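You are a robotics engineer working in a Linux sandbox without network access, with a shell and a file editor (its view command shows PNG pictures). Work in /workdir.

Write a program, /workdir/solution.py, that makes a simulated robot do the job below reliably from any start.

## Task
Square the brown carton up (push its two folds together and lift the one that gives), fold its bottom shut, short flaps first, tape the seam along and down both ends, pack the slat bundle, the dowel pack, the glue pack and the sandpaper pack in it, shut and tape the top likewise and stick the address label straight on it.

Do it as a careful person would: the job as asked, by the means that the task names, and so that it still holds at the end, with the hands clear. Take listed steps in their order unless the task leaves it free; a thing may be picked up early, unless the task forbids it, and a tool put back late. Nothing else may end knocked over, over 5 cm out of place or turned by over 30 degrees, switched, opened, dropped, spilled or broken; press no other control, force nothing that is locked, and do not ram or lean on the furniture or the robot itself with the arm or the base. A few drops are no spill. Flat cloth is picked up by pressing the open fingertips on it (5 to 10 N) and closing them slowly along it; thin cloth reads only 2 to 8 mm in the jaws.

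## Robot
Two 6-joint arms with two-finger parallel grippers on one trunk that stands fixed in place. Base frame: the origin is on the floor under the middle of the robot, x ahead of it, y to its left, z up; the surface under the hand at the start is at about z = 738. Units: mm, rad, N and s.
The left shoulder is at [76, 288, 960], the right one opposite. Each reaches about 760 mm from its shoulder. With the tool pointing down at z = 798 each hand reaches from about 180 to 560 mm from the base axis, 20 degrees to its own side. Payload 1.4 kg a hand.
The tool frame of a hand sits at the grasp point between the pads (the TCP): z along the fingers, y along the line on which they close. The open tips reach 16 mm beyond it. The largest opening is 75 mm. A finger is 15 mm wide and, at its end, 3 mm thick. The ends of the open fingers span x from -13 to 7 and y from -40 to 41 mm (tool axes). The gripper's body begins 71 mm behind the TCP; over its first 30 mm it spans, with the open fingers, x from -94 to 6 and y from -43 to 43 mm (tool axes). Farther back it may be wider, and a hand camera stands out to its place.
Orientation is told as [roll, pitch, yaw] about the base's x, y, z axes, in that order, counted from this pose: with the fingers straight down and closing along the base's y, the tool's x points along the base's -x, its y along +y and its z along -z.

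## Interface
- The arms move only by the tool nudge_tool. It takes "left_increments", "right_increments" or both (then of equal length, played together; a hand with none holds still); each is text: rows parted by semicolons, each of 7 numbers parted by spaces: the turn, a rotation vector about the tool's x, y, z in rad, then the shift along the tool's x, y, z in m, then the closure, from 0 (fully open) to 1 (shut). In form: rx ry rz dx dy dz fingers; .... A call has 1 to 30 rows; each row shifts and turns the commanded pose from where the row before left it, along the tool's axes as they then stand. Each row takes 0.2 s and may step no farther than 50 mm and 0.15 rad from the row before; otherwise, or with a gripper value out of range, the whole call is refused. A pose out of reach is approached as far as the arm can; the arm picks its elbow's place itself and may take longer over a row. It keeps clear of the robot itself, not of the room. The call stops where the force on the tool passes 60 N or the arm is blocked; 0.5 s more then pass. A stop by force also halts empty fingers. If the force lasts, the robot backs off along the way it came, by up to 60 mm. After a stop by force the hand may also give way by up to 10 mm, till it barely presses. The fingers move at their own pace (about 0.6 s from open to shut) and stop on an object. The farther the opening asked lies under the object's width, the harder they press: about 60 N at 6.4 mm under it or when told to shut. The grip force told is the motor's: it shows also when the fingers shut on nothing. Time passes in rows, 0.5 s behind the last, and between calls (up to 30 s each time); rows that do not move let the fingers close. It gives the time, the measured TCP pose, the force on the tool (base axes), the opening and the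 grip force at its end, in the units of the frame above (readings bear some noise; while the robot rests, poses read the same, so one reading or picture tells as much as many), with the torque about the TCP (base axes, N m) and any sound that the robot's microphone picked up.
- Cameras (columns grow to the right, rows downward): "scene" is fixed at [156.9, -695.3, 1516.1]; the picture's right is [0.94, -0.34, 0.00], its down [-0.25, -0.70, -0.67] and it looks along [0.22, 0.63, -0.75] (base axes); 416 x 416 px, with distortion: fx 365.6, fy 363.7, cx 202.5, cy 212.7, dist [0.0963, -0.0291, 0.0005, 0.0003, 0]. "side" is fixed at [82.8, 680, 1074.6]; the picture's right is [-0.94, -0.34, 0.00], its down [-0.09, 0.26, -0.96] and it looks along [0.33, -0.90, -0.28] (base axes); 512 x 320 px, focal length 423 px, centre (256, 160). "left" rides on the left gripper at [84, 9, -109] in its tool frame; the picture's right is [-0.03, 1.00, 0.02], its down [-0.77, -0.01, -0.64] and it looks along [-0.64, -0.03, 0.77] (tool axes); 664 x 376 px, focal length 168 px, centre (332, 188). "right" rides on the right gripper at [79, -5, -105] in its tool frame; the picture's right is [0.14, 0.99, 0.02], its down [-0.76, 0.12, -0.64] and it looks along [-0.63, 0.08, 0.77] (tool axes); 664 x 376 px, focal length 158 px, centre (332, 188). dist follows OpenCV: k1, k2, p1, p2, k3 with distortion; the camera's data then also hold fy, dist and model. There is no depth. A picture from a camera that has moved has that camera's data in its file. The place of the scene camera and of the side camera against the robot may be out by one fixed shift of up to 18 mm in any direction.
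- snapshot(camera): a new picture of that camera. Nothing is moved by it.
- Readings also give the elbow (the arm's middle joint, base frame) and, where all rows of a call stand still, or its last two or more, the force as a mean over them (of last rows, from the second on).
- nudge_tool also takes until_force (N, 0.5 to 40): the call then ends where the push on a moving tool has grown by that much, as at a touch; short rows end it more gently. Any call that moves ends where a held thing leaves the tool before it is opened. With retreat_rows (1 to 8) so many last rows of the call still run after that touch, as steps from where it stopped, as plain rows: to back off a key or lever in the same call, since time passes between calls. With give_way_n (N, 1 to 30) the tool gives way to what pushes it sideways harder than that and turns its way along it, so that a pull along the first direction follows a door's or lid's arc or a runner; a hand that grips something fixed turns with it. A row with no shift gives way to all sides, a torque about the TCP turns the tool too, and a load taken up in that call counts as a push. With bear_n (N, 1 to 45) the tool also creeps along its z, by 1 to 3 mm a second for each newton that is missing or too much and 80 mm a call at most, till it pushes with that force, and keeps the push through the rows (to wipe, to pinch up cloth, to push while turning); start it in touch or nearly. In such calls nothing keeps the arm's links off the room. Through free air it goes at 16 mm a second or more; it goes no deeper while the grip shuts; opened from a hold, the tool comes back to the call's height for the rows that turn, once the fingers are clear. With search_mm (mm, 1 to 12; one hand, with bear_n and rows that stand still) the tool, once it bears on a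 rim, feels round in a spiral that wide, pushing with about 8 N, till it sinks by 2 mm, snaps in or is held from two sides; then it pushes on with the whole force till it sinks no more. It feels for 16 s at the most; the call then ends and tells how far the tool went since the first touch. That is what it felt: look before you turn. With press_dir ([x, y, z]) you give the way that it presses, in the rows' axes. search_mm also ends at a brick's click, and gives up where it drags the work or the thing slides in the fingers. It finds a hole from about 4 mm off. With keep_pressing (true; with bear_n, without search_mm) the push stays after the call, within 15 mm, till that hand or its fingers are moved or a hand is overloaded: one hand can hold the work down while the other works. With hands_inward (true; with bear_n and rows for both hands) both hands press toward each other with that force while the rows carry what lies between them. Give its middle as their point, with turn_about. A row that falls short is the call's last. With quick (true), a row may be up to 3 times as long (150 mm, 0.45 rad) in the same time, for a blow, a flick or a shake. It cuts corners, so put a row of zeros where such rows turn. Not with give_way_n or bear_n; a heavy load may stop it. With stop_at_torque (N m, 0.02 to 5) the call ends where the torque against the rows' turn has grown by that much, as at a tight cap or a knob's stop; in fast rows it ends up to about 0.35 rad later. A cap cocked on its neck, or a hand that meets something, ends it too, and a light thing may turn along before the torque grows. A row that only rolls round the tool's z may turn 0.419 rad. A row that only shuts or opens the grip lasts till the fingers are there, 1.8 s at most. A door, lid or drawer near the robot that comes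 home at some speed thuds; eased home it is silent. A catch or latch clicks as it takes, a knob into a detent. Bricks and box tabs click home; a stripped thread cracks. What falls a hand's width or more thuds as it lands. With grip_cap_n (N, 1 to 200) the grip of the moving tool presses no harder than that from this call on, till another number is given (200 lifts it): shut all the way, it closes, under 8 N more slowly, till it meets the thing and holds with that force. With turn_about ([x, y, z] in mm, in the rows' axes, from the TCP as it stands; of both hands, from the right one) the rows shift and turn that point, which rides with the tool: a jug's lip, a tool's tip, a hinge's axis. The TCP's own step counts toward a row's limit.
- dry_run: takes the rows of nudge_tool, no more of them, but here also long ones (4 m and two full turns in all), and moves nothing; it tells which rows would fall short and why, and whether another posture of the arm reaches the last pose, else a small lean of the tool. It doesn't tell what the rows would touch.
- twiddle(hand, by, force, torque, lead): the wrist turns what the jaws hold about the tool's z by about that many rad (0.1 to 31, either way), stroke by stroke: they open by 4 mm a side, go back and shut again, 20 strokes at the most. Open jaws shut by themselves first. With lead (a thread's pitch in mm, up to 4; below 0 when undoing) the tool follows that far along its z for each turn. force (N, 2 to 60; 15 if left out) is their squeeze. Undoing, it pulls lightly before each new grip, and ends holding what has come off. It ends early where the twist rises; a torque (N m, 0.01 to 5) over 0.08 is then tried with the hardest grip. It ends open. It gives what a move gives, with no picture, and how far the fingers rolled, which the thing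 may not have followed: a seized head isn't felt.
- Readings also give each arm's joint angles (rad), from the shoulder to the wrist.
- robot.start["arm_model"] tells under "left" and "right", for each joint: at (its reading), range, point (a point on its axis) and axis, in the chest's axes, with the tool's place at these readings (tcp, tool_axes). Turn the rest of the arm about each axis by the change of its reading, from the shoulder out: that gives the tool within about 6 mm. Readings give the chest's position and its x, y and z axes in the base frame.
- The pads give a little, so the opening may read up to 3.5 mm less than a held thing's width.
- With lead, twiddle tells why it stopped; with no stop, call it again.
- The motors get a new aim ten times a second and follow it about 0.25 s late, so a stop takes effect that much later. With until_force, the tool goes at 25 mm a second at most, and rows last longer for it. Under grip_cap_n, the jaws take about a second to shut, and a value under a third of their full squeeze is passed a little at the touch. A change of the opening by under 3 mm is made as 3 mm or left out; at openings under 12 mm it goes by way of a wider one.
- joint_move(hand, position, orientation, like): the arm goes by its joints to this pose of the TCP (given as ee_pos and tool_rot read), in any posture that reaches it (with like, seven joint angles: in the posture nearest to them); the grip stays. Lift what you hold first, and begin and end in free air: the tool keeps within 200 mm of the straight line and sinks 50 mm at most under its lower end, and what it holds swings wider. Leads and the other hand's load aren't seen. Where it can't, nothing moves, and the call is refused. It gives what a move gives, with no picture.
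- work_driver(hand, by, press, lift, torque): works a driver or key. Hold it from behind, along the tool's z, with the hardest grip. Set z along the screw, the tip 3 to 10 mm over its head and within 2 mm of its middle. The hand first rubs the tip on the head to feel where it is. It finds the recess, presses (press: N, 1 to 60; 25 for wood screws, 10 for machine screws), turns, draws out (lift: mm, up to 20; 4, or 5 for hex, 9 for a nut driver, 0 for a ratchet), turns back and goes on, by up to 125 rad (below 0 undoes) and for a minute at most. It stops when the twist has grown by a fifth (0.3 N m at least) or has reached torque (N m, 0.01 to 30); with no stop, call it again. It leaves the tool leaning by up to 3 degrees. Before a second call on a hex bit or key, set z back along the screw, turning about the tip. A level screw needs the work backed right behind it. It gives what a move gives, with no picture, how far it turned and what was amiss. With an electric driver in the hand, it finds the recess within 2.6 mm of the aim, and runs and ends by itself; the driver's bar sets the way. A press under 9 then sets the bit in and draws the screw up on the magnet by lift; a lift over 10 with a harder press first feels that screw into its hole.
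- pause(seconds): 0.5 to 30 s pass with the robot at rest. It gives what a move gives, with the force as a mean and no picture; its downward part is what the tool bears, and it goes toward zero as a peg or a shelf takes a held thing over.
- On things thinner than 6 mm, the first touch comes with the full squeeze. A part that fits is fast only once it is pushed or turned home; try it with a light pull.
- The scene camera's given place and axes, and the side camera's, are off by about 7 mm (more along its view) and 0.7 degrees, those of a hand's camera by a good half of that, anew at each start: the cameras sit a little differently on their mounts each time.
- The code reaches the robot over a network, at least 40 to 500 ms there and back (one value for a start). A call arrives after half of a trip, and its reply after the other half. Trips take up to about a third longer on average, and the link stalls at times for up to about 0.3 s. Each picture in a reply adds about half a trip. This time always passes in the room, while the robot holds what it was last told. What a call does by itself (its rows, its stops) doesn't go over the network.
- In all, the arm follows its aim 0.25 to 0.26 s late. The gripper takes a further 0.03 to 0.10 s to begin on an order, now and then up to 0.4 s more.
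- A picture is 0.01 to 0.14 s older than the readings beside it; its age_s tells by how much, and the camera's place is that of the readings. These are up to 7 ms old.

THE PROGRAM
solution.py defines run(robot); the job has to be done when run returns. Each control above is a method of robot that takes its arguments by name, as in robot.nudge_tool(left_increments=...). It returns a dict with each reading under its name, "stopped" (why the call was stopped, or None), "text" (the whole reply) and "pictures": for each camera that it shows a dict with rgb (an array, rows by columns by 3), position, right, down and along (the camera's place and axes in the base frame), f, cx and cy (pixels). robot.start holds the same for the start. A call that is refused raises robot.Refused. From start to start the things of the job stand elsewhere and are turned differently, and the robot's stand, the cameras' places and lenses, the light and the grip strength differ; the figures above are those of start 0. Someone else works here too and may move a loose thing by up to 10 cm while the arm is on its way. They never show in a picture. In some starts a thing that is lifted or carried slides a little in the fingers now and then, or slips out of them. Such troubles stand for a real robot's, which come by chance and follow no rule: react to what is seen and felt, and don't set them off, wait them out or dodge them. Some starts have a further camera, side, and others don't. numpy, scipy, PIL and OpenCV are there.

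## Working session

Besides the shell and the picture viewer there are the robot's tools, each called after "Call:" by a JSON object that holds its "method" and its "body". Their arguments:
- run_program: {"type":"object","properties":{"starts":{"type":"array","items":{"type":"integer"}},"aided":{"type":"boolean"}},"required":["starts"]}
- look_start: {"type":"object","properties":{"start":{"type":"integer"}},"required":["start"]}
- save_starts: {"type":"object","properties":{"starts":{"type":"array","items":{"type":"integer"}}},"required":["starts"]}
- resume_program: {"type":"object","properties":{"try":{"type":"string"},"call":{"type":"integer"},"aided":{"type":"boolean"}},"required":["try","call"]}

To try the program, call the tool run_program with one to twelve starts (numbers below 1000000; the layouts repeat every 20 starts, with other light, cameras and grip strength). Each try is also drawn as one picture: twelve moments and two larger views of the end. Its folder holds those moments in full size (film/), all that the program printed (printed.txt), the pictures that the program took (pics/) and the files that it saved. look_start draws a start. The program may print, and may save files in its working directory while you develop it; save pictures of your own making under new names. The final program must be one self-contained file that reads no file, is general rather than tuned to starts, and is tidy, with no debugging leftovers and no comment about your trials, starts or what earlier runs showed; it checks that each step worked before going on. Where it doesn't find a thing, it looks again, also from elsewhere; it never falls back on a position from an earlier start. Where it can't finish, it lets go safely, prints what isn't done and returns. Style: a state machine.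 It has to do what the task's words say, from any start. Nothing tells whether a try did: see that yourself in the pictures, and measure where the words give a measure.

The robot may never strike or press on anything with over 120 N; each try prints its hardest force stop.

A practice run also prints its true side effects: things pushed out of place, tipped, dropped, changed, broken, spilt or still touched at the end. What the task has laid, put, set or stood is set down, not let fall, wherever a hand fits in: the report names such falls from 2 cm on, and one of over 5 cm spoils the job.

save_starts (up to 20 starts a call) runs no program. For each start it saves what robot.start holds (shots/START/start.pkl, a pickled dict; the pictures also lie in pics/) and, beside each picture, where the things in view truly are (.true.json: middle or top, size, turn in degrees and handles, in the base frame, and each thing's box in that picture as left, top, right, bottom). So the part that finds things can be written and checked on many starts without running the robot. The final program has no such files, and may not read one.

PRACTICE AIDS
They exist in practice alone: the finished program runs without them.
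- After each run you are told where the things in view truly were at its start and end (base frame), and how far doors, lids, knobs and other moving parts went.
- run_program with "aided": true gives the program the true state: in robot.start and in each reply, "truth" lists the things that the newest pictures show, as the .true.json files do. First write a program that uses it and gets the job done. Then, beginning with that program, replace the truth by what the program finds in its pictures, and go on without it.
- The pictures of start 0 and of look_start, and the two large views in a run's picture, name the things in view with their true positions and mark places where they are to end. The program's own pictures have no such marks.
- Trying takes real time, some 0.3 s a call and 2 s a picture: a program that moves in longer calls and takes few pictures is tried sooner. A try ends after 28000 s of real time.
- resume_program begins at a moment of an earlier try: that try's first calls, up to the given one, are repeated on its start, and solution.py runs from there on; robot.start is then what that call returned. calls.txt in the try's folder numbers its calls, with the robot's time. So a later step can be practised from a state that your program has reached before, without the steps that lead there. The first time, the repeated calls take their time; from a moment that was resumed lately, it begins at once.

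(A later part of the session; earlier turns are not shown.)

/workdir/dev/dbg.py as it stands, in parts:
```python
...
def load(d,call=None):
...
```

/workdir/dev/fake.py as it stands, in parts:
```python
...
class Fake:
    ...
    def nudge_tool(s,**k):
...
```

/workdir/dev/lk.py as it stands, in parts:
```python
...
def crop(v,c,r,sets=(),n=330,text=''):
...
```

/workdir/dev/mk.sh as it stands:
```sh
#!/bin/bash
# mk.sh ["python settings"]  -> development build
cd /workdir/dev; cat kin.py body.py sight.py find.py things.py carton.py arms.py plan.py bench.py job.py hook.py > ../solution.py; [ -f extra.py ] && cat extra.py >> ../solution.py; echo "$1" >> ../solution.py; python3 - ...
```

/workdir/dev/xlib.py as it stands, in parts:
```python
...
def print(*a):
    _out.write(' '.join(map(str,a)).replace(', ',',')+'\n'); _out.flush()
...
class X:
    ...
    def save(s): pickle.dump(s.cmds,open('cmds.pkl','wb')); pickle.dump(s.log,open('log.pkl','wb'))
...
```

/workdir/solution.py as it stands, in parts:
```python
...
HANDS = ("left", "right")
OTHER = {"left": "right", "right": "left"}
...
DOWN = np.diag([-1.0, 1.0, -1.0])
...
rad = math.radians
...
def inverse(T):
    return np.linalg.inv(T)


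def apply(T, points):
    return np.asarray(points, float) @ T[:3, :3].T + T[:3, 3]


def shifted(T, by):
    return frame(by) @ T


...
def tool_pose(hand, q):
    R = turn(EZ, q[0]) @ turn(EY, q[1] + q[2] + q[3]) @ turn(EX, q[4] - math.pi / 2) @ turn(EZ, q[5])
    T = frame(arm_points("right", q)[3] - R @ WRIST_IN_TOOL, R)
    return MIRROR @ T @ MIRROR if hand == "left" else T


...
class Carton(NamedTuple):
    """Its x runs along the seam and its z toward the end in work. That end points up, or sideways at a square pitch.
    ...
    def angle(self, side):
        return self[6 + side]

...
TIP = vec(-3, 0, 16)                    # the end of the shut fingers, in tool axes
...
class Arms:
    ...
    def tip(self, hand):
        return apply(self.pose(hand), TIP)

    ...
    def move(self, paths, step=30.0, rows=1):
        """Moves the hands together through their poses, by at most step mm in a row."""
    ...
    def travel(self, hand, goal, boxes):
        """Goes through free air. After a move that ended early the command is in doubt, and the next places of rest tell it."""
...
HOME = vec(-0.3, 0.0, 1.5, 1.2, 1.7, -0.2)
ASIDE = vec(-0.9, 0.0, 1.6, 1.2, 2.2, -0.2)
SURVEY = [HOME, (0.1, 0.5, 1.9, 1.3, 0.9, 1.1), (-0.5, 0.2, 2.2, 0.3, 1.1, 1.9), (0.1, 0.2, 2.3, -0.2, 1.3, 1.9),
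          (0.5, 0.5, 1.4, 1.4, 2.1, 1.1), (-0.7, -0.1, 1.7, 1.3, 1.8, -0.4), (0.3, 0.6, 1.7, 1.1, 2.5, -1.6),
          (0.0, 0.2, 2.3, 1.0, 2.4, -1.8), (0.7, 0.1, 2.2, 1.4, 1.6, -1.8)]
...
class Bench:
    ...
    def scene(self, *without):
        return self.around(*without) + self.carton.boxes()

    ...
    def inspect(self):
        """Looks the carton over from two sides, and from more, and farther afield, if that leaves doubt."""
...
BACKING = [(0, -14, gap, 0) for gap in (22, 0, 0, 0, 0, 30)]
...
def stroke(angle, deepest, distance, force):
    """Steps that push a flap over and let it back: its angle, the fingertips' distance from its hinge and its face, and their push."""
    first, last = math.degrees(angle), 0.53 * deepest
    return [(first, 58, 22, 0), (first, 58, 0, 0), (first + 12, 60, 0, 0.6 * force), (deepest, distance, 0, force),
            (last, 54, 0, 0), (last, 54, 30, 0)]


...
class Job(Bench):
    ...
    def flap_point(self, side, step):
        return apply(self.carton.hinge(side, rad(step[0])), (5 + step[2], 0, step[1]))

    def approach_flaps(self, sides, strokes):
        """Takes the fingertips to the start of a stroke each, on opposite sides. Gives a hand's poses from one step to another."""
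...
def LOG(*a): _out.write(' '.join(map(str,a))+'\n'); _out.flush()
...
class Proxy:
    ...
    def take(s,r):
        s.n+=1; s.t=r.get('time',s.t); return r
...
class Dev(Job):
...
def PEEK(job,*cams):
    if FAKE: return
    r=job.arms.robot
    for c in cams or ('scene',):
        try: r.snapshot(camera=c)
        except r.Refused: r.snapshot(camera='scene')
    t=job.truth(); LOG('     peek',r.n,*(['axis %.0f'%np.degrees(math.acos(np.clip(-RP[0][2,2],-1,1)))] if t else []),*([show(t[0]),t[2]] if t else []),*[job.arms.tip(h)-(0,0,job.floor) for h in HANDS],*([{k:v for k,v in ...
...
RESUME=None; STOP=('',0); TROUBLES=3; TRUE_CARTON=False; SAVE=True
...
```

View /workdir/runs/095_start214/film.png

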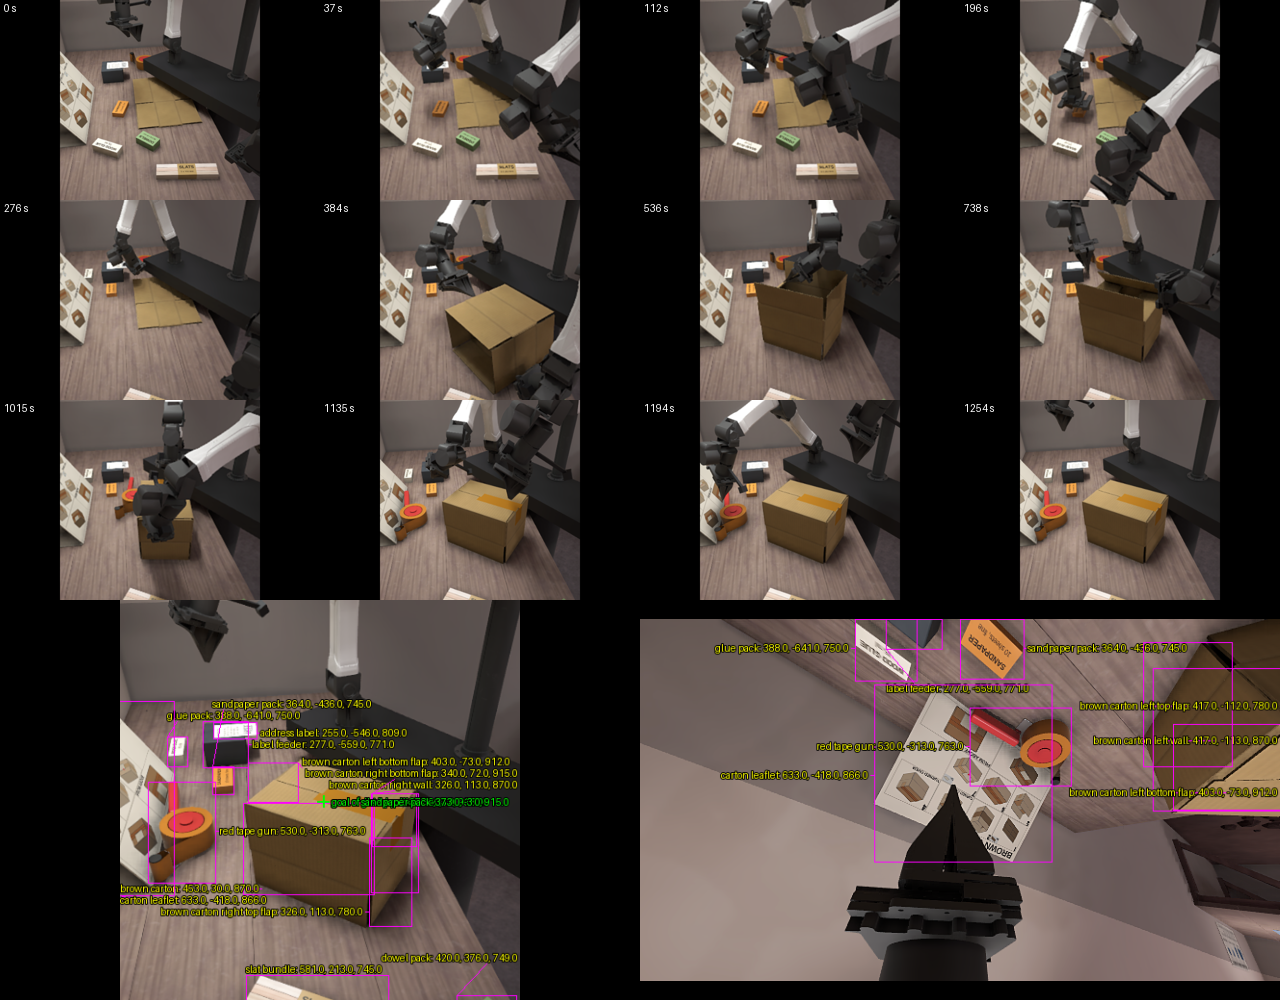

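```bash
cd /workdir/dev; cat > extra.py <<'E'
def _push(self, sides, hand, deepest):
    arms, backer = self.arms, OTHER[hand]; r=arms.robot; order={298:'gap rock far',321:'far off gap',344:'off rock gap',367:'rock far off'}[RESUME[1]].split()
    strokes = {hand: stroke(self.carton.angle(sides[hand]), deepest, 60, 0), backer: BACKING}
    poses = self.approach_flaps(sides, strokes)
    arms.move({h: poses(h, *strokes[h][:2], 3) for h in HANDS}, step=12)
    hinge = self.carton.hinge(sides[hand]); S=dict(steps={h: strokes[h][1] for h in HANDS},angle=strokes[hand][1][0],slid=np.zeros(3))
    def step(force,rr=62,back=None,gap=0,lat={},tag=''):
        goal = min(S['angle'] + 17, deepest)
        before, S['steps'] = S['steps'], {hand: (goal, rr, 0, force), backer: (0,-14,gap, 0.5 + 0.8 * force * max(math.cos(rad(goal)), 0) if back is None else back)}
        arms.move({h: shifted(np.array(poses(h, before[h], S['steps'][h], 3)), S['slid'] * (h == hand)+lat.get(h,0)*hinge[:3,1]) for h in HANDS}, step=12)
        if not gap: S['slid'] = hinge[:3, 0] * np.clip((arms.tip(backer) - self.flap_point(sides[backer], BACKING[1])) @ hinge[:3, 0], -25, 0)
        out, y, up = apply(inverse(hinge), arms.tip(hand) - S['slid']); S['angle'] = math.degrees(math.atan2(-out, up)) + 4
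        LOG("     %s %.0f F%.1f -> %.0f r%.0f y%.0f" % (tag,goal, force, S['angle'], math.hypot(out, up), y))
        return S['angle']>94
    for F in (2,4,6,9,12,12):
        if step(F): break
    PEEK(self,'scene',hand)
    acute=np.sign(self.carton.shear)
    for v in order:
        if S['angle']>90: break
        if v=='gap':
            for g in (8,14,14): step(12,back=0,gap=g,tag=v)
        if v=='rock':
            for k in (1,-1,1,-1):
                if step(12,lat={hand:18*k,backer:-18*k},tag=v): break
        if v=='far':
            step(3,74)
            for F in (8,12,16,20):
                if step(F,76,tag=v): break
        if v=='off':
            step(8,back=0,gap=10,lat={backer:-acute*62},tag=v)
            for b in (2,5,8,8):
                if step(10,back=b,lat={backer:-acute*62},tag=v): break
        PEEK(self,'scene',hand)
    arms.move({h: poses(h, S['steps'][h], strokes[h][4], 9) + poses(h, *strokes[h][4:], 2) for h in HANDS}, step=12)
    self.inspect()
    if FAKE: raise SystemExit
    h='left'; arms.travel(h,tool_pose(h,HOME),self.scene()); LOG('home',arms.tip(h)-apply(arms.aimed[h],TIP))
    arms.reading=r.nudge_tool(left_increments='0.1 0 0 0.02 0 0 1'); LOG('off',arms.tip(h)-apply(arms.aimed[h],TIP),r.t)
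    for k in range(2):
        C=arms.command[h]
        try:
            arms.reading=r.take(r.r.joint_move(hand=h,position=C[:3,3].tolist(),orientation=Rotation.from_matrix(C[:3,:3]@DOWN).as_euler('xyz').tolist(),like=list(arms.reading[h+'_joint angles'])))
            LOG('jm',arms.tip(h)-apply(arms.aimed[h],TIP),r.t,list(arms.reading) if not k else '',[l for l in arms.reading['text'].split('\n') if not l.startswith(('left_','right_','chest'))])
        except r.Refused as e: LOG('refused',e)
        arms.move({h:arms.aimed[h]},rows=3); LOG('still',arms.tip(h)-apply(arms.aimed[h],TIP))
    for q in (ASIDE,SURVEY[5],HOME,ASIDE,HOME): arms.travel(h,tool_pose(h,q),self.scene()); LOG('at',arms.tip(h)-apply(arms.aimed[h],TIP))
    raise KeyError
Dev.push_flap=_push
E
python3 -c "
import pickle;print(sorted(pickle.load(open('/workdir/runs/095_start218/states.pkl','rb')))[-8:])"
./mk.sh "RESUME=[('/workdir/runs/095_start218',c,'fold_short') for c in (298,321,344,367)]"
python3 - <<'E'
import pickle,numpy as np,sys
sys.path.insert(0,'/workdir')
import solution as S
sys.modules['__main__'].__dict__.update({k:v for k,v in S.__dict__.items() if not k.startswith('__')})
st=pickle.load(open('/workdir/runs/095_start218/states.pkl','rb'))
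for c in (298,321,344,367):
    d=pickle.loads(st[c]); print(c,d['arms']['reading']['right_ee_pos'],np.degrees(d['carton'][5:10]))
c=S.Carton(0,0,0,0,0,0.1)
for side in (0,2): print(side,[ (np.linalg.norm(S.apply(c.hinge(2-side),(0,0,0))[:2]+k*80*c.hinge(side)[:2,1])) for k in (1,-1)])
E
cat fake.py | tail -12 | cut -c1-200
```

```text
[232, 250, 275, 298, 321, 344, 367, 390]
298 [387.8, -169.9, 1020.0] [3 45 -12 35 -2]
321 [447.0, -163.9, 1088.0] [2 45 -11 44 -3]
344 [394.6, -134.6, 1043.9] [2 46 -11 45 -3]
367 [288.0, -174.2, 939.3] [2 44 -12 42 -4]
0 [np.float64(139.05125568312542), np.float64(152.42292574591949)]
2 [np.float64(139.0512556831254), np.float64(152.42292574591949)]
def one(i):
    d='/tmp/fake/%d'%i; os.makedirs(d,exist_ok=True); os.chdir(d); cv2.setNumThreads(1)
    sp=importlib.util.spec_from_file_location('sol','/workdir/solution.py'); m=importlib.util.module_from_spec(sp); sp.loader.exec_module(m); m.TROUBLES=1
    lean=m.leaning; m.print=lambda *a:None
    def leaning(h,T,*a,**k):
        q,mg=joints_for(h,lean(h,T,*a,**k))
        if mg<.02 and sys._getframe(2).f_code.co_name!='raise_to': m.LOG('!! limit',h,np.round(q,2).tolist())
        return T
    m.leaning=leaning
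    m.run(Fake(i)); t=open('out.txt').read(); L=t.split('\n')
    print(i,[l for l in L if l.startswith('==')][-1],'lim',t.count('!!'),[l.strip()[-110:] for l in L[-7:] if l.strip(' ~^')] if 'CRASH' in t else L[-2][:170],flush=True)
if __name__=='__main__': Pool(2,maxtasksperchild=1).map(one,[int(a) for a in sys.argv[1:]] or range(20),1)
```

```bash
cd /workdir/dev; sed -i 's/raise SystemExit/raise KeyError/' extra.py; ./mk.sh "RESUME=[('/workdir/runs/095_start218',c,'fold_short') for c in (298,321,344,367)]"; timeout 100 python3 fake.py 18 | cut -c1-600
```

```text
18 == fold_short call 367 t 0 cpu 0 lim 0 ['File "/workdir/solution.py", line 2739, in _push', 'if FAKE: raise KeyError', 'KeyError']
```

Call:
{"method": "resume_program", "body": {"try": "095_start218", "call": 298, "aided": true}}

```text
start 218: the program ran to its end; ended at 605 s after 45 calls; force stops 0; side effects: none; picture: runs/096_start218/film.png
truly, at the start (base frame, mm): brown carton middle [313.0, -82.0, 738.0], turned -69.0 degrees; slat bundle middle [371.0, 151.0, 747.0], turned -11.0 degrees; brown carton inside top [271.0, -98.0, 824.0], turned -69.0 degrees; dowel pack middle [588.0, 211.0, 752.0], turned 19.0 degrees; glue pack middle [579.0, -119.0, 753.0], turned 175.0 degrees; sandpaper pack middle [370.0, 251.0, 748.0], turned -121.0 degrees; address label middle [584.0, -389.0, 811.0], turned -97.0 degrees; brown carton front bottom flap middle [226.0, -116.0, 738.0], turned to 0.0 degrees (shut 90.0, open 0.0); brown carton back bottom flap middle [288.0, -274.0, 747.0], turned to 0.0 degrees (shut 90.0, open 0.0); brown carton back wall middle [375.0, -240.0, 747.0], turned to 178.0 degrees (shut 90.0, open 0.0); brown carton left bottom flap middle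 [216.0, -82.0, 744.0], turned to 0.0 degrees (shut 90.0, open 0.0); brown carton left wall middle [300.0, -49.0, 744.0], turned to 2.0 degrees (shut 90.0, open 0.0); brown carton right bottom flap middle [304.0, -305.0, 741.0], turned to -0.0 degrees (shut 90.0, open 0.0); brown carton front top flap middle [400.0, -48.0, 738.0], turned to 0.0 degrees (shut 90.0, open 0.0); brown carton back top flap middle [462.0, -206.0, 747.0], turned to 0.0 degrees (shut 90.0, open 0.0); brown carton left top flap middle [384.0, -16.0, 744.0], turned to 0.0 degrees (shut 90.0, open 0.0)
truly, at the end (base frame, mm): brown carton middle [301.0, -40.0, 872.0], turned -66.0 degrees; slat bundle middle [258.0, 377.0, 747.0], turned 80.0 degrees; brown carton inside top [380.0, -5.0, 917.0], turned -66.0 degrees; dowel pack middle [440.0, 417.0, 752.0], turned 80.0 degrees; glue pack middle [225.0, -638.0, 753.0], turned 101.0 degrees; sandpaper pack middle [359.0, 439.0, 748.0], turned -100.0 degrees; address label middle [584.0, -389.0, 811.0], turned -97.0 degrees; brown carton right bottom flap middle [420.0, -91.0, 950.0], turned to 44.6 degrees (shut 90.0, open 0.0); brown carton right wall middle [431.0, -119.0, 872.0], turned to 87.5 degrees (shut 90.0, open 0.0); brown carton back bottom flap middle [469.0, 27.0, 966.0], turned to -9.2 degrees (shut 90.0, open 0.0); brown carton front bottom flap middle [300.0, -41.0, 966.0], turned to -1.4 degrees (shut 90.0, open 0.0); brown carton back wall middle [462.0, 24.0, 872.0], turned to 92.5 degrees (shut 90.0, open 0.0); brown carton right top flap middle [431.0, -119.0, 782.0], turned to -0.0 degrees (shut 90.0, open 0.0); brown carton left bottom flap middle [347.0, 67.0, 902.0], turned to 113.8 degrees (shut 90.0, open 0.0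); brown carton left wall middle [332.0, 103.0, 872.0], turned to 87.5 degrees (shut 90.0, open 0.0); brown carton back top flap middle [462.0, 24.0, 778.0], turned to 1.0 degrees (shut 90.0, open 0.0)
truly, parts that move: brown carton front bottom flap turns from 90 (shut) to 0 (open) degrees: 0 at the start, -6.2 to 1.2 on the way, -1.4 at the end; brown carton back bottom flap turns from 90 (shut) to 0 (open) degrees: 0 at the start, -23 to 0 on the way, -9.2 at the end; brown carton back wall turns from 90 (shut) to 0 (open) degrees: 178 at the start, 45 to 178 on the way, 92.5 at the end; brown carton left bottom flap turns from 90 (shut) to 0 (open) degrees: 0 at the start, 0 to 150.9 on the way, 113.8 at the end; brown carton left wall turns from 90 (shut) to 0 (open) degrees: 2 at the start, 2 to 135 on the way, 87.5 at the end; brown carton right bottom flap turns from 90 (shut) to 0 (open) degrees: -0 at the start, -1.4 to 77.1 on the way, 44.6 at the end; brown carton front top flap turns from 90 (shut) to 0 (open) degrees: 0 at the start, -1.8 to 4.1 on the way, 1.9 at the end; brown carton back top flap turns from 90 (shut) to 0 (open) degrees: 0 at the start, 0 to 3.8 on the way, 1 at the end
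```

Call:
{"method": "resume_program", "body": {"try": "095_start218", "call": 321, "aided": true}}

```text
start 218: the program ran to its end; ended at 644 s after 41 calls; force stops 0; side effects: none; picture: runs/097_start218/film.png
truly, at the start (base frame, mm): brown carton middle [313.0, -82.0, 738.0], turned -69.0 degrees; slat bundle middle [371.0, 151.0, 747.0], turned -11.0 degrees; brown carton inside top [271.0, -98.0, 824.0], turned -69.0 degrees; dowel pack middle [588.0, 211.0, 752.0], turned 19.0 degrees; glue pack middle [579.0, -119.0, 753.0], turned 175.0 degrees; sandpaper pack middle [370.0, 251.0, 748.0], turned -121.0 degrees; address label middle [584.0, -389.0, 811.0], turned -97.0 degrees; brown carton front bottom flap middle [226.0, -116.0, 738.0], turned to 0.0 degrees (shut 90.0, open 0.0); brown carton back bottom flap middle [288.0, -274.0, 747.0], turned to 0.0 degrees (shut 90.0, open 0.0); brown carton back wall middle [375.0, -240.0, 747.0], turned to 178.0 degrees (shut 90.0, open 0.0); brown carton left bottom flap middle [216.0, -82.0, 744.0], turned to 0.0 degrees (shut 90.0, open 0.0); brown carton left wall middle [300.0, -49.0, 744.0], turned to 2.0 degrees (shut 90.0, open 0.0); brown carton right bottom flap middle [304.0, -305.0, 741.0], turned to -0.0 degrees (shut 90.0, open 0.0); brown carton front top flap middle [400.0, -48.0, 738.0], turned to 0.0 degrees (shut 90.0, open 0.0); brown carton back top flap middle [462.0, -206.0, 747.0], turned to 0.0 degrees (shut 90.0, open 0.0); brown carton left top flap middle [384.0, -16.0, 744.0], turned to 0.0 degrees (shut 90.0, open 0.0)
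truly, at the end (base frame, mm): brown carton middle [299.0, -38.0, 872.0], turned -67.0 degrees; slat bundle middle [258.0, 377.0, 747.0], turned 80.0 degrees; brown carton inside top [379.0, -3.0, 917.0], turned -67.0 degrees; dowel pack middle [440.0, 417.0, 752.0], turned 80.0 degrees; glue pack middle [225.0, -638.0, 753.0], turned 101.0 degrees; sandpaper pack middle [359.0, 439.0, 748.0], turned -100.0 degrees; address label middle [584.0, -389.0, 811.0], turned -97.0 degrees; brown carton right bottom flap middle [417.0, -90.0, 950.0], turned to 44.6 degrees (shut 90.0, open 0.0); brown carton back bottom flap middle [467.0, 28.0, 966.0], turned to -9.2 degrees (shut 90.0, open 0.0); brown carton right wall middle [428.0, -118.0, 872.0], turned to 87.7 degrees (shut 90.0, open 0.0); brown carton front bottom flap middle [298.0, -38.0, 966.0], turned to -1.2 degrees (shut 90.0, open 0.0); brown carton back wall middle [461.0, 25.0, 872.0], turned to 92.3 degrees (shut 90.0, open 0.0); brown carton left bottom flap middle [347.0, 67.0, 932.0], turned to 71.9 degrees (shut 90.0, open 0.0); brown carton right top flap middle [428.0, -118.0, 782.0], turned to -0.0 degrees (shut 90.0, open 0.0); brown carton left wall middle [332.0, 106.0, 872.0], turned to 87.7 degrees (shut 90.0, open 0.0); brown carton back top flap middle [461.0, 25.0, 778.0], turned to 0.2 degrees (shut 90.0, open 0.0)
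truly, parts that move: brown carton front bottom flap turns from 90 (shut) to 0 (open) degrees: 0 at the start, -5.8 to 0 on the way, -1.2 at the end; brown carton back bottom flap turns from 90 (shut) to 0 (open) degrees: 0 at the start, -9.2 to 0 on the way, -9.2 at the end; brown carton back wall turns from 90 (shut) to 0 (open) degrees: 178 at the start, 92.3 to 178 on the way, 92.3 at the end; brown carton left bottom flap turns from 90 (shut) to 0 (open) degrees: 0 at the start, 0 to 129.1 on the way, 71.9 at the end; brown carton left wall turns from 90 (shut) to 0 (open) degrees: 2 at the start, 2 to 87.7 on the way, 87.7 at the end; brown carton right bottom flap turns from 90 (shut) to 0 (open) degrees: -0 at the start, -0 to 44.7 on the way, 44.6 at the end; brown carton front top flap turns from 90 (shut) to 0 (open) degrees: 0 at the start, 0 to 2.3 on the way, 2.3 at the end; brown carton back top flap turns from 90 (shut) to 0 (open) degrees: 0 at the start, 0 to 3.1 on the way, 0.2 at the end
```

```bash
cd /workdir/dev; for d in ../runs/09[67]_start218; do cat $d/out.txt | cut -c1-420 | grep -v "^ *File\|^ *\^\|^ *~" | head -42; done
```

```text
== fold_short call 298 t 0 cpu 1
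   298 plan fold the flaps 52 l az-65 tilt50 cam[-0 7 -7] r az77 tilt30 cam[-2 -8 -5]
   302 glance C(379 -6 y-66 p0 s3|45 -11 34 -2) q0.87
      52 F2.0 -> 45 r61 y-1
      62 F4.0 -> 54 r60 y-2
      71 F6.0 -> 58 r60 y-2
      75 F9.0 -> 61 r60 y-3
      78 F12.0 -> 66 r57 y-3
      83 F12.0 -> 67 r58 y-4
     peek 311 axis 0 C(382 -6 y-66 p0 s4|45 -9 71 -5)  [352 56 210] [430 -125 168]
     gap 84 F12.0 -> 67 r58 y-5
     gap 84 F12.0 -> 67 r57 y-5
     gap 84 F12.0 -> 68 r58 y-5
     peek 316 axis 0 C(382 -5 y-66 p0 s4|45 -9 72 -6)  [353 57 209] [434 -136 171]
     rock 85 F12.0 -> 69 r58 y-4
     rock 86 F12.0 -> 70 r59 y-13
     rock 87 F12.0 -> 69 r57 y-8
     rock 86 F12.0 -> 71 r58 y-14
     peek 322 axis 0 C(390 -2 y-66 p0 s4|45 -9 75 -6)  [361 59 206] [420 -127 172]
      88 F3.0 -> 81 r69 y-6
     far 98 F8.0 -> 83 r83 y-12
     far 100 F12.0 -> 154 r64 y18
     peek 327 axis 10 C(371 16 y-66 p0 s3|45 -11 151 -1) TILT 10  [325 67 128] [426 -125 172]
   332 inspect C(379 -8 y-66 p0 s2|45 -11 113 -5) q0.65
home [0 -1 2]
off [-16 -3 -4] 589.5
jm [-3 -1 -1] 590.3 ['stopped', 'text', 'time', 'left_ee_pos', 'left_tool_rot', 'left_force', 'left_ft_torque', 'left_gripper_width', 'left_grip_force', 'left_joint angles', 'left_elbow', 'right_ee_pos', 'right_tool_rot', 'right_force', 'right_ft_torque', 'right_gripper_width', 'right_grip_force', 'right_joint angles', 'right_elbow', 'chest position', 'chest axes', 'truth', 'pictures'] ['time: 590.3']
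still [-3 -1 -1]
jm [-3 -1 -1] 592.2  ['time: 592.2']
still [-3 -1 -1]
at [0 -1 -1]
at [1 4 1]
at [-3 1 -0]
at [2 -1 2]
at [-3 1 -3]
CRASH Traceback (most recent call last):
    state=job.advance(state)
    following = state()
    self.fold_one(END, 102)
    self.push_flap(sides, min(HANDS, key=lambda h: self.carton.angle(sides[h])), deepest)
    raise KeyError
KeyError
== fold_short call 321 t 0 cpu 1
   321 plan fold the flaps 52 l az-82 tilt50 cam[4 6 -7] r az72 tilt20 cam[-5 9 2]
   325 glance C(380 -5 y-67 p0 s2|44 -11 40 -4) q0.86
      61 F2.0 -> 53 r57 y-2
      70 F4.0 -> 59 r56 y-2
      76 F6.0 -> 63 r55 y-2
      80 F9.0 -> 65 r56 y-3
      82 F12.0 -> 66 r56 y-4
      83 F12.0 -> 70 r54 y-3
     peek 334 axis 0 C(382 -4 y-67 p0 s3|45 -9 76 -3)  [356 57 205] [430 -128 167]
      87 F3.0 -> 74 r55 y-4
     far 91 F8.0 -> 78 r55 y-5
     far 95 F12.0 -> 78 r55 y-6
     far 95 F16.0 -> 81 r53 y-5
     far 98 F20.0 -> 81 r53 y-5
     peek 341 axis 0 C(384 -5 y-67 p0 s2|45 -9 86 -1)  [359 55 195] [431 -129 167]
     off 98 F8.0 -> 80 r66 y-12
     off 97 F10.0 -> 80 r65 y-12
     off 97 F10.0 -> 126 r51 y1
     peek 346 axis 8 C(373 12 y-67 p0 s2|45 -9 129 -1) TILT 8  [348 66 156] [477 -88 171]
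   351 inspect C(378 -7 y-67 p0 s2|45 -10 71 -3) q0.73
home [1 -0 1]
off [-14 -3 -3] 628.0
jm [-3 -2 -1] 628.8 ['stopped', 'text', 'time', 'left_ee_pos', 'left_tool_rot', 'left_force', 'left_ft_torque', 'left_gripper_width', 'left_grip_force', 'left_joint angles', 'left_elbow', 'right_ee_pos', 'right_tool_rot', 'right_force', 'right_ft_torque', 'right_gripper_width', 'right_grip_force', 'right_joint angles', 'right_elbow', 'chest position', 'chest axes', 'truth', 'pictures'] ['time: 628.8']
still [-3 -2 -1]
jm [-3 -2 -1] 630.8  ['time: 630.8']
still [-3 -2 -1]
at [1 0 -1]
at [1 3 1]
at [-5 0 -2]
at [3 -1 0]
at [0 2 2]
CRASH Traceback (most recent call last):
    state=job.advance(state)
    following = state()
    self.fold_one(END, 102)
    self.push_flap(sides, min(HANDS, key=lambda h: self.carton.angle(sides[h])), deepest)
    raise KeyError
KeyError
```

```bash
cd /workdir/dev; mv extra.py x_jam.py
cat ../runs/094_start201/printed.txt; ls ../runs/094_start201/pics/*.png | tail -42 | xargs -n1 basename | tr '\n' ' '; sed -n 175,262p job.py; cat body.py | sed -n 1,200p | grep -n "def \|^[A-Z_]* =" 
```

```text
fold short: the flap hasn't gone down
fold long: the flap hasn't gone down
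pin label: there is no room to pin the label
pin label: there is no room to pin the label
pin label: there is no room to pin the label
pin label: there is no room to pin the label
pin label: there is no room to pin the label
recover: the right arm met something on its way
recover: the right arm met something on its way
recover: the right arm met something on its way
recover: the right arm met something on its way
recover: the carton isn't found
recover: the carton isn't found
Not done: sticking the label on
809_right.png 812_left.png 813_right.png 824_left.png 826_right.png 830_left.png 831_right.png 847_left.png 849_right.png 853_left.png 854_right.png 861_left.png 863_right.png 868_left.png 869_right.png 883_left.png 885_right.png 889_left.png 890_right.png 897_left.png 899_right.png 903_left.png 904_right.png 919_left.png 921_right.png 925_left.png 926_right.png 940_left.png 942_right.png 944_right.png 946_right.png 949_right.png 956_left.png 957_right.png 959_left.png 960_right.png 983_left.png 985_right.png 987_right.png 989_right.png 995_left.png 996_right.png         share_of_room = (np.abs(offsets) < pack.half[:2] + 45).all(-1).mean(1)
        cost = (np.linalg.norm(goals[:, :2, 3] - pack.pose[:2, 3], axis=1) + np.hypot(goals[:, 0, 3] - 330, np.abs(goals[:, 1, 3]) - 420) / 2
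                + 400 * ~handy + 200 * ~roomy + 600 * share_of_room)
        order = np.argsort(cost)
        order = order[handy[order] | anywhere]
        order = np.r_[order[:20], order[20::1 + len(order) // 80]]
        if not len(order):
            return False
        goals, cost = np.vstack([goals[order], goals[order] @ about(2, math.pi)]), np.tile(cost[order], 2)
        options, scenes = self.carry_options(pack, grips, liking - cost[:, None] / 40, goals, 55), [self.scene(pack)] * 4
        hand = self.handiest(options, scenes)
        if rate(hand, options[hand], scenes).max() < 11:
            return False
        goal, grip = divmod(self.plan({hand: options[hand]}, scenes, f"move the {pack.name}")[hand], len(grips))
        self.pick(pack, hand, grips[grip], 55)
        self.go({hand: above(hand, goals[goal] @ grips[grip], 55)})
        self.put_down(hand, goals[goal])
        self.visits[pack.name] += 3
        self.check_on(pack, hand)
        return True

    def rake(self, pack, anywhere):
        hand = "left" if pack.pose[1, 3] > 0 else "right"
        inward = (vec(60, 300 * SIDE[hand], 0) - pack.pose[:3, 3]) * (1, 1, 0)
        steps = [turn(EZ, rad(angle)) @ unit(inward) * length for angle in range(-60, 61, 15) for length in range(40, 201, 20)]
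        zones = () if anywhere else self.work_zones()
        steps = [s for s in steps if self.is_free(pack, shifted(pack.pose, np.linspace(s / 2, 1.1 * s, 5)), zones, 12).all()]
        if np.linalg.norm(inward) < 480 or not steps:
            return False
        goal = shifted(pack.pose, min(steps, key=lambda s: abs(np.linalg.norm(inward - s) - 440)))

        def check():
            self.check_on(pack, hand)
            return pack.pose

        axis = np.abs(inward @ pack.pose[:3, :2]).argmax()
        out = -np.sign(inward @ pack.pose[:3, axis]) * np.eye(3)[axis]
        contacts = {hand: (pack.half * out + (pack.half[2] - 16) * EZ, out)}
        if choose(self.shove_options(pack.pose, goal, contacts, 0.45)[0], [self.scene(pack)] * 7)[0] < ENOUGH:
            return False
        self.shove(pack.pose, goal, contacts, 0.45, 0.0, lambda T: self.scene(pack), check)
        pack.pose = goal
        self.visits[pack.name] += 1
        self.examine(pack)
        return True

    def clear_space(self):
        """Takes the packs out of the carton's way, and brings in those that would be hard to reach past it."""
        zones = self.work_zones()
        packs = [self.things[name] for name in PACKS]
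        laid_out = abs(self.carton.shear) < rad(75) or apart(self.carton.place(), self.places["flat"]) < 28
        in_the_way = [pack for pack in packs if self.visits[pack.name] < 10 and not self.is_free(pack, pack.pose, zones, -30)]
        far_off = [pack for pack in packs if laid_out and self.visits[pack.name] < 3 and not self.is_handy(pack, pack.pose[None])]
        if any(self.shift_pack(pack) for pack in in_the_way + far_off):
            return self.clear_space
        return self.square if laid_out else self.lay_out

    def lay_out(self):
        self.slide_carton(self.places["flat"])
        return self.clear_space

    # ------------------------------------------------------------ squaring and standing up
    def square(self):
        if abs(self.carton.shear) < rad(25):
            return self.stand_up
        if self.carton.shear > rad(62):
            self.open_folds()
        self.push_over()
        self.inspect()
        return self.square

    def open_folds(self):
        """Pushes the two folds together, lifts the right one and raises its wall to past upright."""
        arms = self.arms
        poses = squaring_poses(self.carton.place())
        for hand in HANDS:
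            arms.grip(hand, 0)
        self.go({h: poses[h][0] for h in HANDS})
        self.glance()
        place = self.carton.place()
        turns = {h: T[0, :3, :3] for h, T in squaring_poses(place).items()}
        beside = lambda h, out, up: self.touching(h, turns[h], apply(place, (-SIDE[h] * out, 0, up)))
        table = self.feel_table(lambda h, up: beside(h, 226, up))
        wanted = np.clip(table["right"], -2, 3) + (5, 4.2, 6)[int(self.setbacks["square"]) % 3]
        height = wanted + 1
        for _ in range(4):
            arms.move({"left": [beside("left", out, table["left"] - 2) for out in (220, 214, 197)],
                       "right": [beside("right", out, height + up) for out, up in ((224, 14), (214, 0), (197, 0))]}, step=5)
4:def _rod(a, b, r0, r1, n):
9:FINGER_BALLS = np.array([[-3, 0, 10, 6], [-5, 0, -4, 9], [-6, 0, -22, 12], [-28, 0, -24, 11], [-10, 0, -46, 17],
11:HAND_BALLS = np.array([[x, y, -86, 22] for x in (-12, -44, -76) for y in (-22, 22)]
14:NO_BALLS = np.zeros((0, 4))
15:TRUNK = [(frame((45, 0, 426)), vec(122, 442, 426)), (frame((-40, 0, 1300)), vec(45, 45, 450))]
24:def arm_balls(hand, q, opening, carried=NO_BALLS):
51:def gap_to_box(balls, pose, half):
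57:def gap_to_boxes(balls, boxes, plenty=80.0):
68:def gap_between(a, b):
74:def gap_to_self(hand, balls):
80:def find_path(start, goal, gap, margin):
86:    def free(a, b):
```

```bash
cd /workdir; python3 - <<'E'
from PIL import Image
ims=[Image.open('runs/094_start201/pics/%s.png'%n).resize((498,282)) for n in ('812_left','813_right','830_left','853_left')]
W=Image.new('RGB',(996,564))
for i,m in enumerate(ims): W.paste(m,(498*(i%2),282*(i//2)))
W.save('pics/z.png')
E
sed -n 775,815p runs/094_start201/calls.txt | awk '{printf "%s:%s ",$1,substr($4,1,2)}'; sed -n 45,80p dev/body.py; sed -n 1,40p dev/things.py
```

```text
775:nu 776:nu 777:nu 778:nu 779:nu 780:nu 781:nu 782:nu 783:nu 784:pa 785:nu 786:nu 787:nu 788:nu 789:sn 790:nu 791:sn 792:nu 793:nu 794:nu 795:sn 796:sn 797:nu 798:nu 799:nu 800:nu 801:nu 802:nu 803:sn 804:nu 805:sn 806:nu 807:nu 808:nu 809:sn 810:sn 811:nu 812:nu 813:nu 814:nu 815:nu         places.append(a[:, None] + (b - a)[:, None] * np.linspace(0, 1, n)[None, :, None])
        radii.append(np.full(n, float(r)))
    places = np.concatenate(places, 1) * (1, -SIDE[hand], 1)
    return np.concatenate([places, np.broadcast_to(np.concatenate(radii)[None, :, None], places.shape[:2] + (1,))], 2)


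def gap_to_box(balls, pose, half):
    """Distance of each ball from a box; below 0 inside it."""
    d = np.abs(pose[:3, :3].T @ (balls[..., :3] - pose[:3, 3]).reshape(-1, 3).T) - half[:, None]
    return (np.sqrt((np.maximum(d, 0) ** 2).sum(0)) + np.minimum(d.max(0), 0)).reshape(balls.shape[:-1]) - balls[..., 3]


def gap_to_boxes(balls, boxes, plenty=80.0):
    """Least distance of the balls from the boxes, for each posture."""
    gap, lowest = np.full(len(balls), plenty), (balls[..., 2] - balls[..., 3]).min(0)
    low, high = (balls[..., :3] - balls[..., 3:]).min((0, 1)), (balls[..., :3] + balls[..., 3:]).max((0, 1))
    for pose, half in boxes:
        extent = np.abs(pose[:3, :3]) @ half + plenty
        if (low < pose[:3, 3] + extent).all() and (high > pose[:3, 3] - extent).all():
            gap = np.minimum(gap, gap_to_box(balls[:, lowest < pose[2, 3] + extent[2]], pose, half).min(1))
    return gap


def gap_between(a, b):
    """Least distance between two sets of balls, for each posture."""
    squares = (a[..., :3] ** 2).sum(-1)[..., None] + (b[..., :3] ** 2).sum(-1)[:, None] - 2 * a[..., :3] @ b[..., :3].swapaxes(1, 2)
    return ((np.sqrt(np.abs(squares)) - b[:, None, :, 3]).min(2) - a[..., 3]).min(1)


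def gap_to_self(hand, balls):
    """Least distance of an arm from the trunk, and of its hand from its own upper arm."""
    foot = np.broadcast_to(vec(60, 300 * SIDE[hand], 900, 55), (len(balls), 1, 4))
    return np.minimum(gap_between(balls[:, :-13], np.concatenate([balls[:, -6:], foot], 1)), gap_to_boxes(balls[:, :-3], TRUNK))


def find_path(start, goal, gap, margin):


# ---------------------------------------------------------------- the table and the things on it
TABLE_HALF = vec(372, 675, 50)
PACKS = ("slat bundle", "sandpaper pack", "glue pack", "dowel pack")
KINDS = {  # half sizes, the share by which they vary, and pairs of tints that may set its top and its rim off from the table
    "tape gun": ((153, 62, 29), 0, [(tint(1, 0.2), tint(1.4, 2.2))]),
    "flat carton": ((205, 135.5, 5.5), 0, [(tint(*hue, 0.3), 4 * tint(*hue)) for hue in ((-0.2, 1), (0.6, 0.8), (1, 0), (0.6, -0.8))]),
    "label": ((57, 38, 38), 0, [(tint(0, 0, 0.6), tint(0.2, 0.4, 1.2))]),
    "leaflet": ((30, 210, 1), 0, [(tint(-1, -1.4, 0.6), tint(-0.7, -0.3, 2))]),
    "dowel pack": ((42, 23.5, 16), 0.04, [(tint(-2, 0), tint(-5, 1))]),
    "sandpaper pack": ((49.5, 25.5, 12), 0.04, [(tint(1.2, 1, 0.2), tint(2, 2, 0.3))]),
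    "slat bundle": ((100, 22.5, 11.5), 0.01, [(tint(-0.2, -0.2, 1), tint(0.4, 0))]),
    "glue pack": ((54.5, 20, 17), 0.04, [(tint(-1, -1.4, 0.6), tint(-4, -5)), (tint(-1.4, 0, 0.6), tint(-5, 2))]),
}
GUN_HANDLE = (placed(-91, -17.5, 0), vec(60, 11, 15))
# How the gun rests on the table after none to three quarter turns about its length.
SIDES = placed(0, 0, vec(0, 17, -2, 20)) @ about(1, -np.radians((0, 6.6, 5, 21.4))) @ about(0, np.radians((0, 90, 180, 270)))
LEAFLET = (placed(65, 0, 131) @ about(1, rad(35.5)), vec(2, 210, 163))
LEAFLET_FOOT = (placed(-17, 0, 0), vec(14, 215, 1))
LABEL = (placed(0, 0, 38), vec(57, 38, 0.2))
FEEDER = (placed(27, 0, 0), vec(59, 60, 37))
LOOKS = {"tape gun": [GUN_HANDLE] + [(placed(35, 9, 0, rad(30 * k)), vec(52.5, 14.2, 24)) for k in range(6)],
         "leaflet": [LEAFLET], "label": [LABEL]}
BULK = {"tape gun": [GUN_HANDLE, (placed(35, 9, 0), vec(50, 50, 29)), (placed(112, -28, 0, rad(-30)), vec(48, 22, 29))],
        "leaflet": [(placed(90, 0, 0), vec(120, 235, 3)), LEAFLET], "label": [(placed(14, 0, 0), vec(74, 64, 41))]}


def side_of(pose):
    return round(2 * math.atan2(pose[2, 1], pose[2, 2]) / math.pi) % 4


def label_plates(rows):
    """The label with its end bent up, for rows of x, y, z, yaw, roll, pitch and bend."""
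    x, y, z, yaw, roll, pitch, bend = rows.T
    crease = placed(x, y, z, yaw) @ about(1, pitch) @ about(0, roll) @ placed(-19, 0, 0)
    return (np.stack([crease @ placed(38, 0, 0), crease @ about(1, bend) @ placed(-19, 0, 0)], 1),
            np.tile(vec((38, 38, 0.2), (19, 38, 0.2)), (len(rows), 1, 1)))
```

View /workdir/pics/z.png

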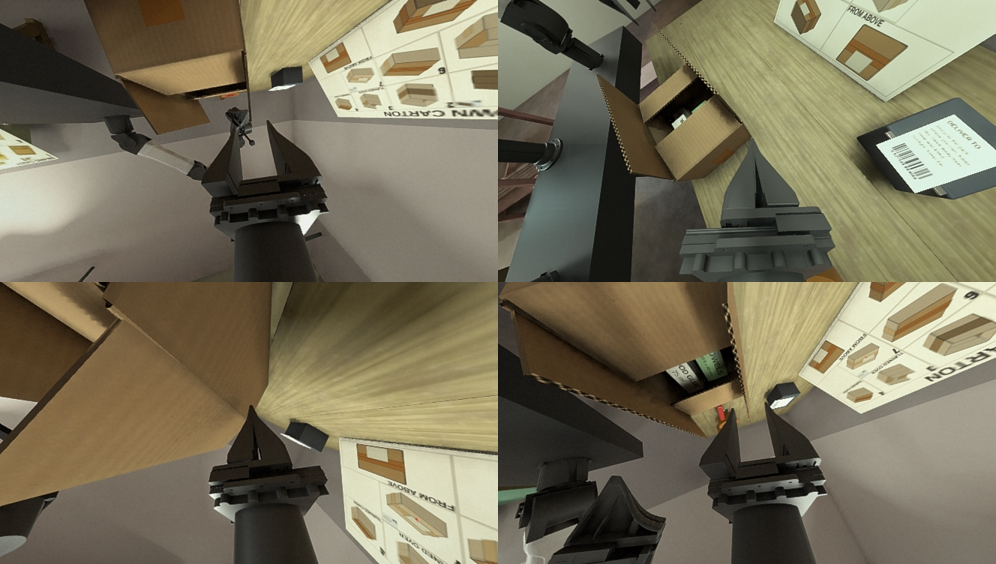

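```bash
cd /workdir; ls runs/094_start201/pics/1???_*.png | xargs -n1 basename | sed 's/.png//;s/eft//;s/ight//' | head -70 | tr '\n' ' '; python3 - <<'E'
from PIL import Image
import glob
F=sorted(glob.glob('runs/094_start201/pics/1???_*.png'))
F=F[20:38:2]
ims=[Image.open(n).resize((400,226)) for n in F]
W=Image.new('RGB',(1200,678))
for i,m in enumerate(ims): W.paste(m,(400*(i%3),226*(i//3)))
W.save('pics/z.png'); print([f[-14:] for f in F])
E
```

```text
1001_l 1003_r 1007_l 1008_r 1015_l 1017_r 1019_r 1021_r 1025_r 1032_l 1033_r 1035_l 1036_r 1058_l 1060_r 1063_r 1065_r 1067_r 1069_r 1071_r 1075_r 1085_r 1087_r 1089_r 1092_r 1100_l 1102_r 1104_l 1106_r 1108_l 1110_r 1112_l 1114_r 1116_l 1120_l 1122_r 1126_l 1128_r 1130_l 1132_r 1134_l 1136_r 1138_l 1140_r 1142_l 1147_l 1149_r 1152_l 1154_r 1156_l 1160_l 1162_r 1165_l 1167_r 1169_l 1171_r 1173_l 1177_l 1179_r 1182_l 1184_r 1186_l 1188_r 1190_l 1192_r 1194_l 1198_l 1200_r 1203_l 1208_l ['1075_right.png', '1087_right.png', '1092_right.png', '1102_right.png', '1106_right.png', '1110_right.png', '1114_right.png', '/1120_left.png', '/1126_left.png']
```

View /workdir/pics/z.png

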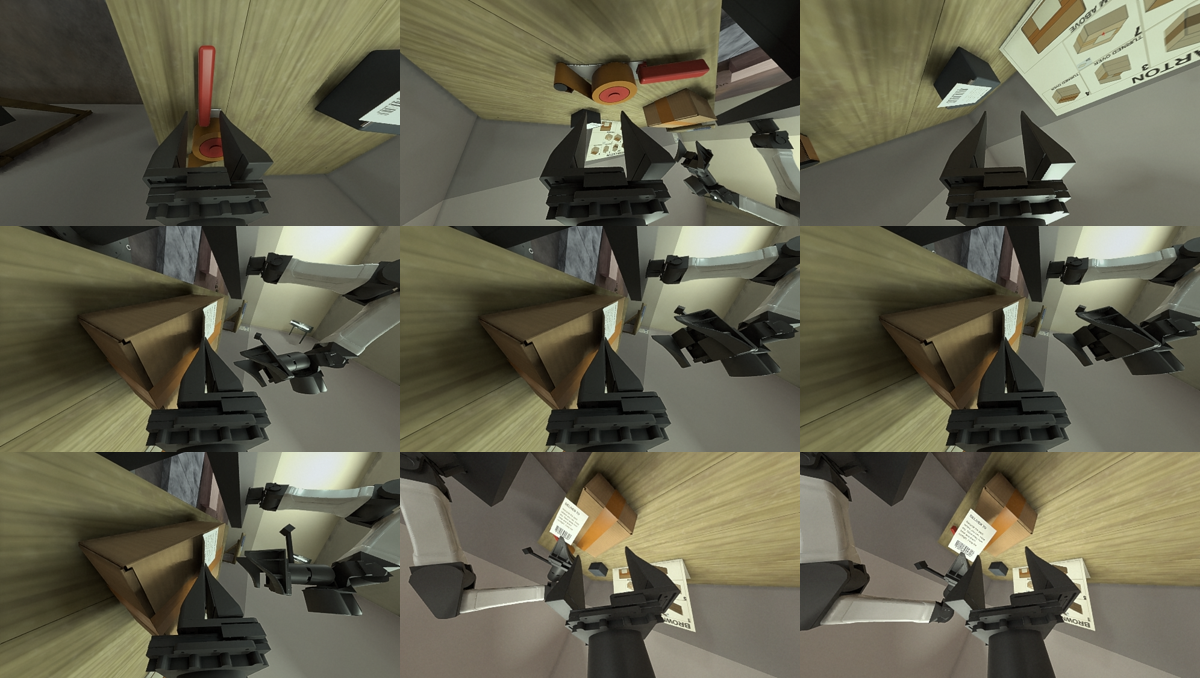

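```bash
cd /workdir; python3 - <<'E'
from PIL import Image
ims=[Image.open('runs/094_start201/pics/%s_left.png'%n).crop((100,0,564,260)) for n in (1104,1108,1112,1116,1130,1142)]
W=Image.new('RGB',(464*3,520))
for i,m in enumerate(ims): W.paste(m,(464*(i%3),260*(i//3)))
W.save('pics/z.png')
E
for d in runs/08[3-9]_* runs/09[15]_*; do [ -f $d/out.txt ] && grep -q "label (" $d/out.txt && echo "${d:14} $(grep "label (\|plan pin" $d/out.txt | sed 's/ *label //;s/q0.*true/t/;s/tilt.*//;s/.*plan pin the label/P/;s/ l az.*//' | tr '\n' ' ')"; done | cut -c1-190
```

```text
125 (5 -3 y2) t (6 -1 y1)  (5 -3 y1) t (5 -1 y2)     858 plan pin the26 (3 -4 y1) t (4 -1 y1)  
128 (7 7 y1) t (9 7 y2)  (8 8 y1) t (9 7 y1)  (9 7 y1) t (9 7 y1)  (9 8 y1) t (9 7 y1)     1117 plan pin the26 (6 7 y1) t (5 7 y1)  
131 (4 0 y0) t (5 1 y0)     878 plan pin the26 (3 -1 y1) t (3 -1 y1)  
133 (3 1 y0) t (4 -0 y1)     887 plan pin the26 (1 1 y0) t (-0 1 y0)  
137 (2 -2 y-1) t (5 -2 y-0)     876 plan pin the25 (1 -2 y-1) t (2 -2 y-2)  
139 (5 -5 y2) t (6 -3 y1)  (5 -6 y1) t (6 -5 y0)     949 plan pin the26 (4 -5 y0) t (4 -4 y0)  
141 (-2 -3 y0) t (4 -5 y0)     848 plan pin the26 (-5 -3 y0) t (-1 -5 y0)  
142 (9 1 y1) t (11 1 y1)     847 plan pin the26 (6 -1 y1) t (6 2 y1)  
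155 (6 -5 y-0) t (10 -6 y0)     939 plan pin the26 (5 -5 y0) t (4 -4 y0)  
123 (5 -4 y1) t (7 -5 y1)     931 plan pin the24 (5 -4 y1) t (6 -2 y1)  
140 (-3 5 y0) t (1 6 y-0)     901 plan pin the26 (-3 6 y-0) t (-2 6 y-1)  
144 (5 3 y1) t (8 4 y0)     932 plan pin the22 (5 5 y0) t (5 7 y-0)  
146 (10 0 y0) t (10 -2 y0)     932 plan pin the26 (8 -3 y2) t (8 -1 y2)  
148 (8 1 y0) t (11 1 y1)     948 plan pin the26 (4 1 y-1) t (6 0 y-1)  
149 (7 1 y-0) t (4 0 y0)     946 plan pin the26 (2 1 y-0) t (2 -0 y-1)  
150 (5 -9 y1) t (8 -8 y1)  (2 -7 y1) t (6 -7 y1)  (2 -7 y1) t (6 -8 y1)  (3 -7 y1) t (7 -7 y1)     1002 plan pin the26 (1 -8 y1) t (2 -6 y1)  
152 (3 3 y1) t (6 1 y1)     996 plan pin the26 (1 3 y1) t (3 3 y-0)  
158 (8 2 y1) t (10 1 y1)     894 plan pin the26 (6 2 y0) t (7 1 y0)  
160 (3 2 y1) t (4 1 y2)     939 plan pin the26 (0 1 y1) t (-1 1 y2)  
161 (2 -1 y-0) t (3 -3 y-0)     892 plan pin the19 (-2 -1 y0) t (-1 -2 y0)  
162 (0 -13 y2) t (4 -14 y2)  (-1 -12 y1) t (2 -13 y1)  (-1 -12 y1) t (2 -12 y1)  (-0 -12 y1) t (2 -12 y1)     948 plan pin the26 (-2 -10 y1) t (-2 -9 y1)  
163 (8 -12 y1) t (10 -11 y1)  (10 -12 y1) t (9 -12 y1)  (8 -12 y1) t (10 -12 y1)  (8 -12 y1) t (9 -11 y1)     961 plan pin the26 (6 -12 y0) t (6 -11 y0)  
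166 (3 10 y0) t (5 9 y0)  (3 11 y0) t (6 8 y1)  (2 8 y1) t (4 8 y1)  (2 9 y1) t (4 9 y0)     920 plan pin the15 (0 10 y1) t (3 9 y0)  
167 (-7 -1 y-0) t (-4 -2 y-1)     1118 plan pin the21 (-10 -0 y-1) t (-8 0 y-1)  
171 (-1 -8 y1) t (3 -9 y1)  (-1 -8 y1) t (3 -8 y1)  (-2 -7 y1) t (3 -7 y-0)  (-2 -5 y1) t (3 -6 y0)     897 plan pin the26 (-2 -5 y1) t (-2 -5 y0)  
176 (3 -10 y1) t (4 -11 y1)  (4 -9 y0) t (4 -10 y1)  (-0 5 y0) t (0 3 y1)     956 plan pin the26 (-2 5 y0) t (-1 5 y1)  
184 (5 4 y0) t (3 3 y0)     885 plan pin the23 (0 3 y-0) t (1 6 y-1)  
187 (9 -2 y0) t (12 -2 y0)     954 plan pin the26 (8 -2 y0) t (10 -2 y1)  
188 (2 3 y1) t (3 3 y1)     979 plan pin the26 (-2 4 y1) t (-2 4 y1)  
189 (4 -11 y0) t (6 -13 y1)  (4 -11 y0) t (6 -13 y1)  (5 -10 y-0) t (5 -11 y0)  (-2 3 y1) t (-2 1 y2)     914 plan pin the26 (-5 2 y1) t (-4 2 y2)  
190 (9 -0 y-0) t (5 -1 y1)     1073 plan pin the19 (-1 0 y0) t (2 -2 y-0)  
192 (4 -3 y0) t (7 -2 y1)     1004 plan pin the22 (-0 -3 y1) t (2 -2 y1)  
193 (0 2 y2) t (3 1 y2)  (0 2 y1) t (4 1 y2)     1001 plan pin the26 (-1 1 y1) t (1 1 y1)  
197 (7 -3 y0) t (8 -2 y1)     907 plan pin the26 (5 -4 y0) t (5 -2 y1)  
199 (-4 5 y2) t (-1 5 y1)  (-3 5 y-0) t (-2 5 y1)     935 plan pin the26 (-4 4 y1) t (-6 3 y1)  
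201 (-2 4 y0) t (6 -1 y-0)     950 plan pin the26 (-3 3 y1) t (0 -2 y1)  
209 (7 -7 y0) t (5 -5 y-0)  (0 -1 y-0) t (1 -1 y-0)     1167 plan pin the26 (-2 -1 y-0) t (-1 -0 y-0)  
```

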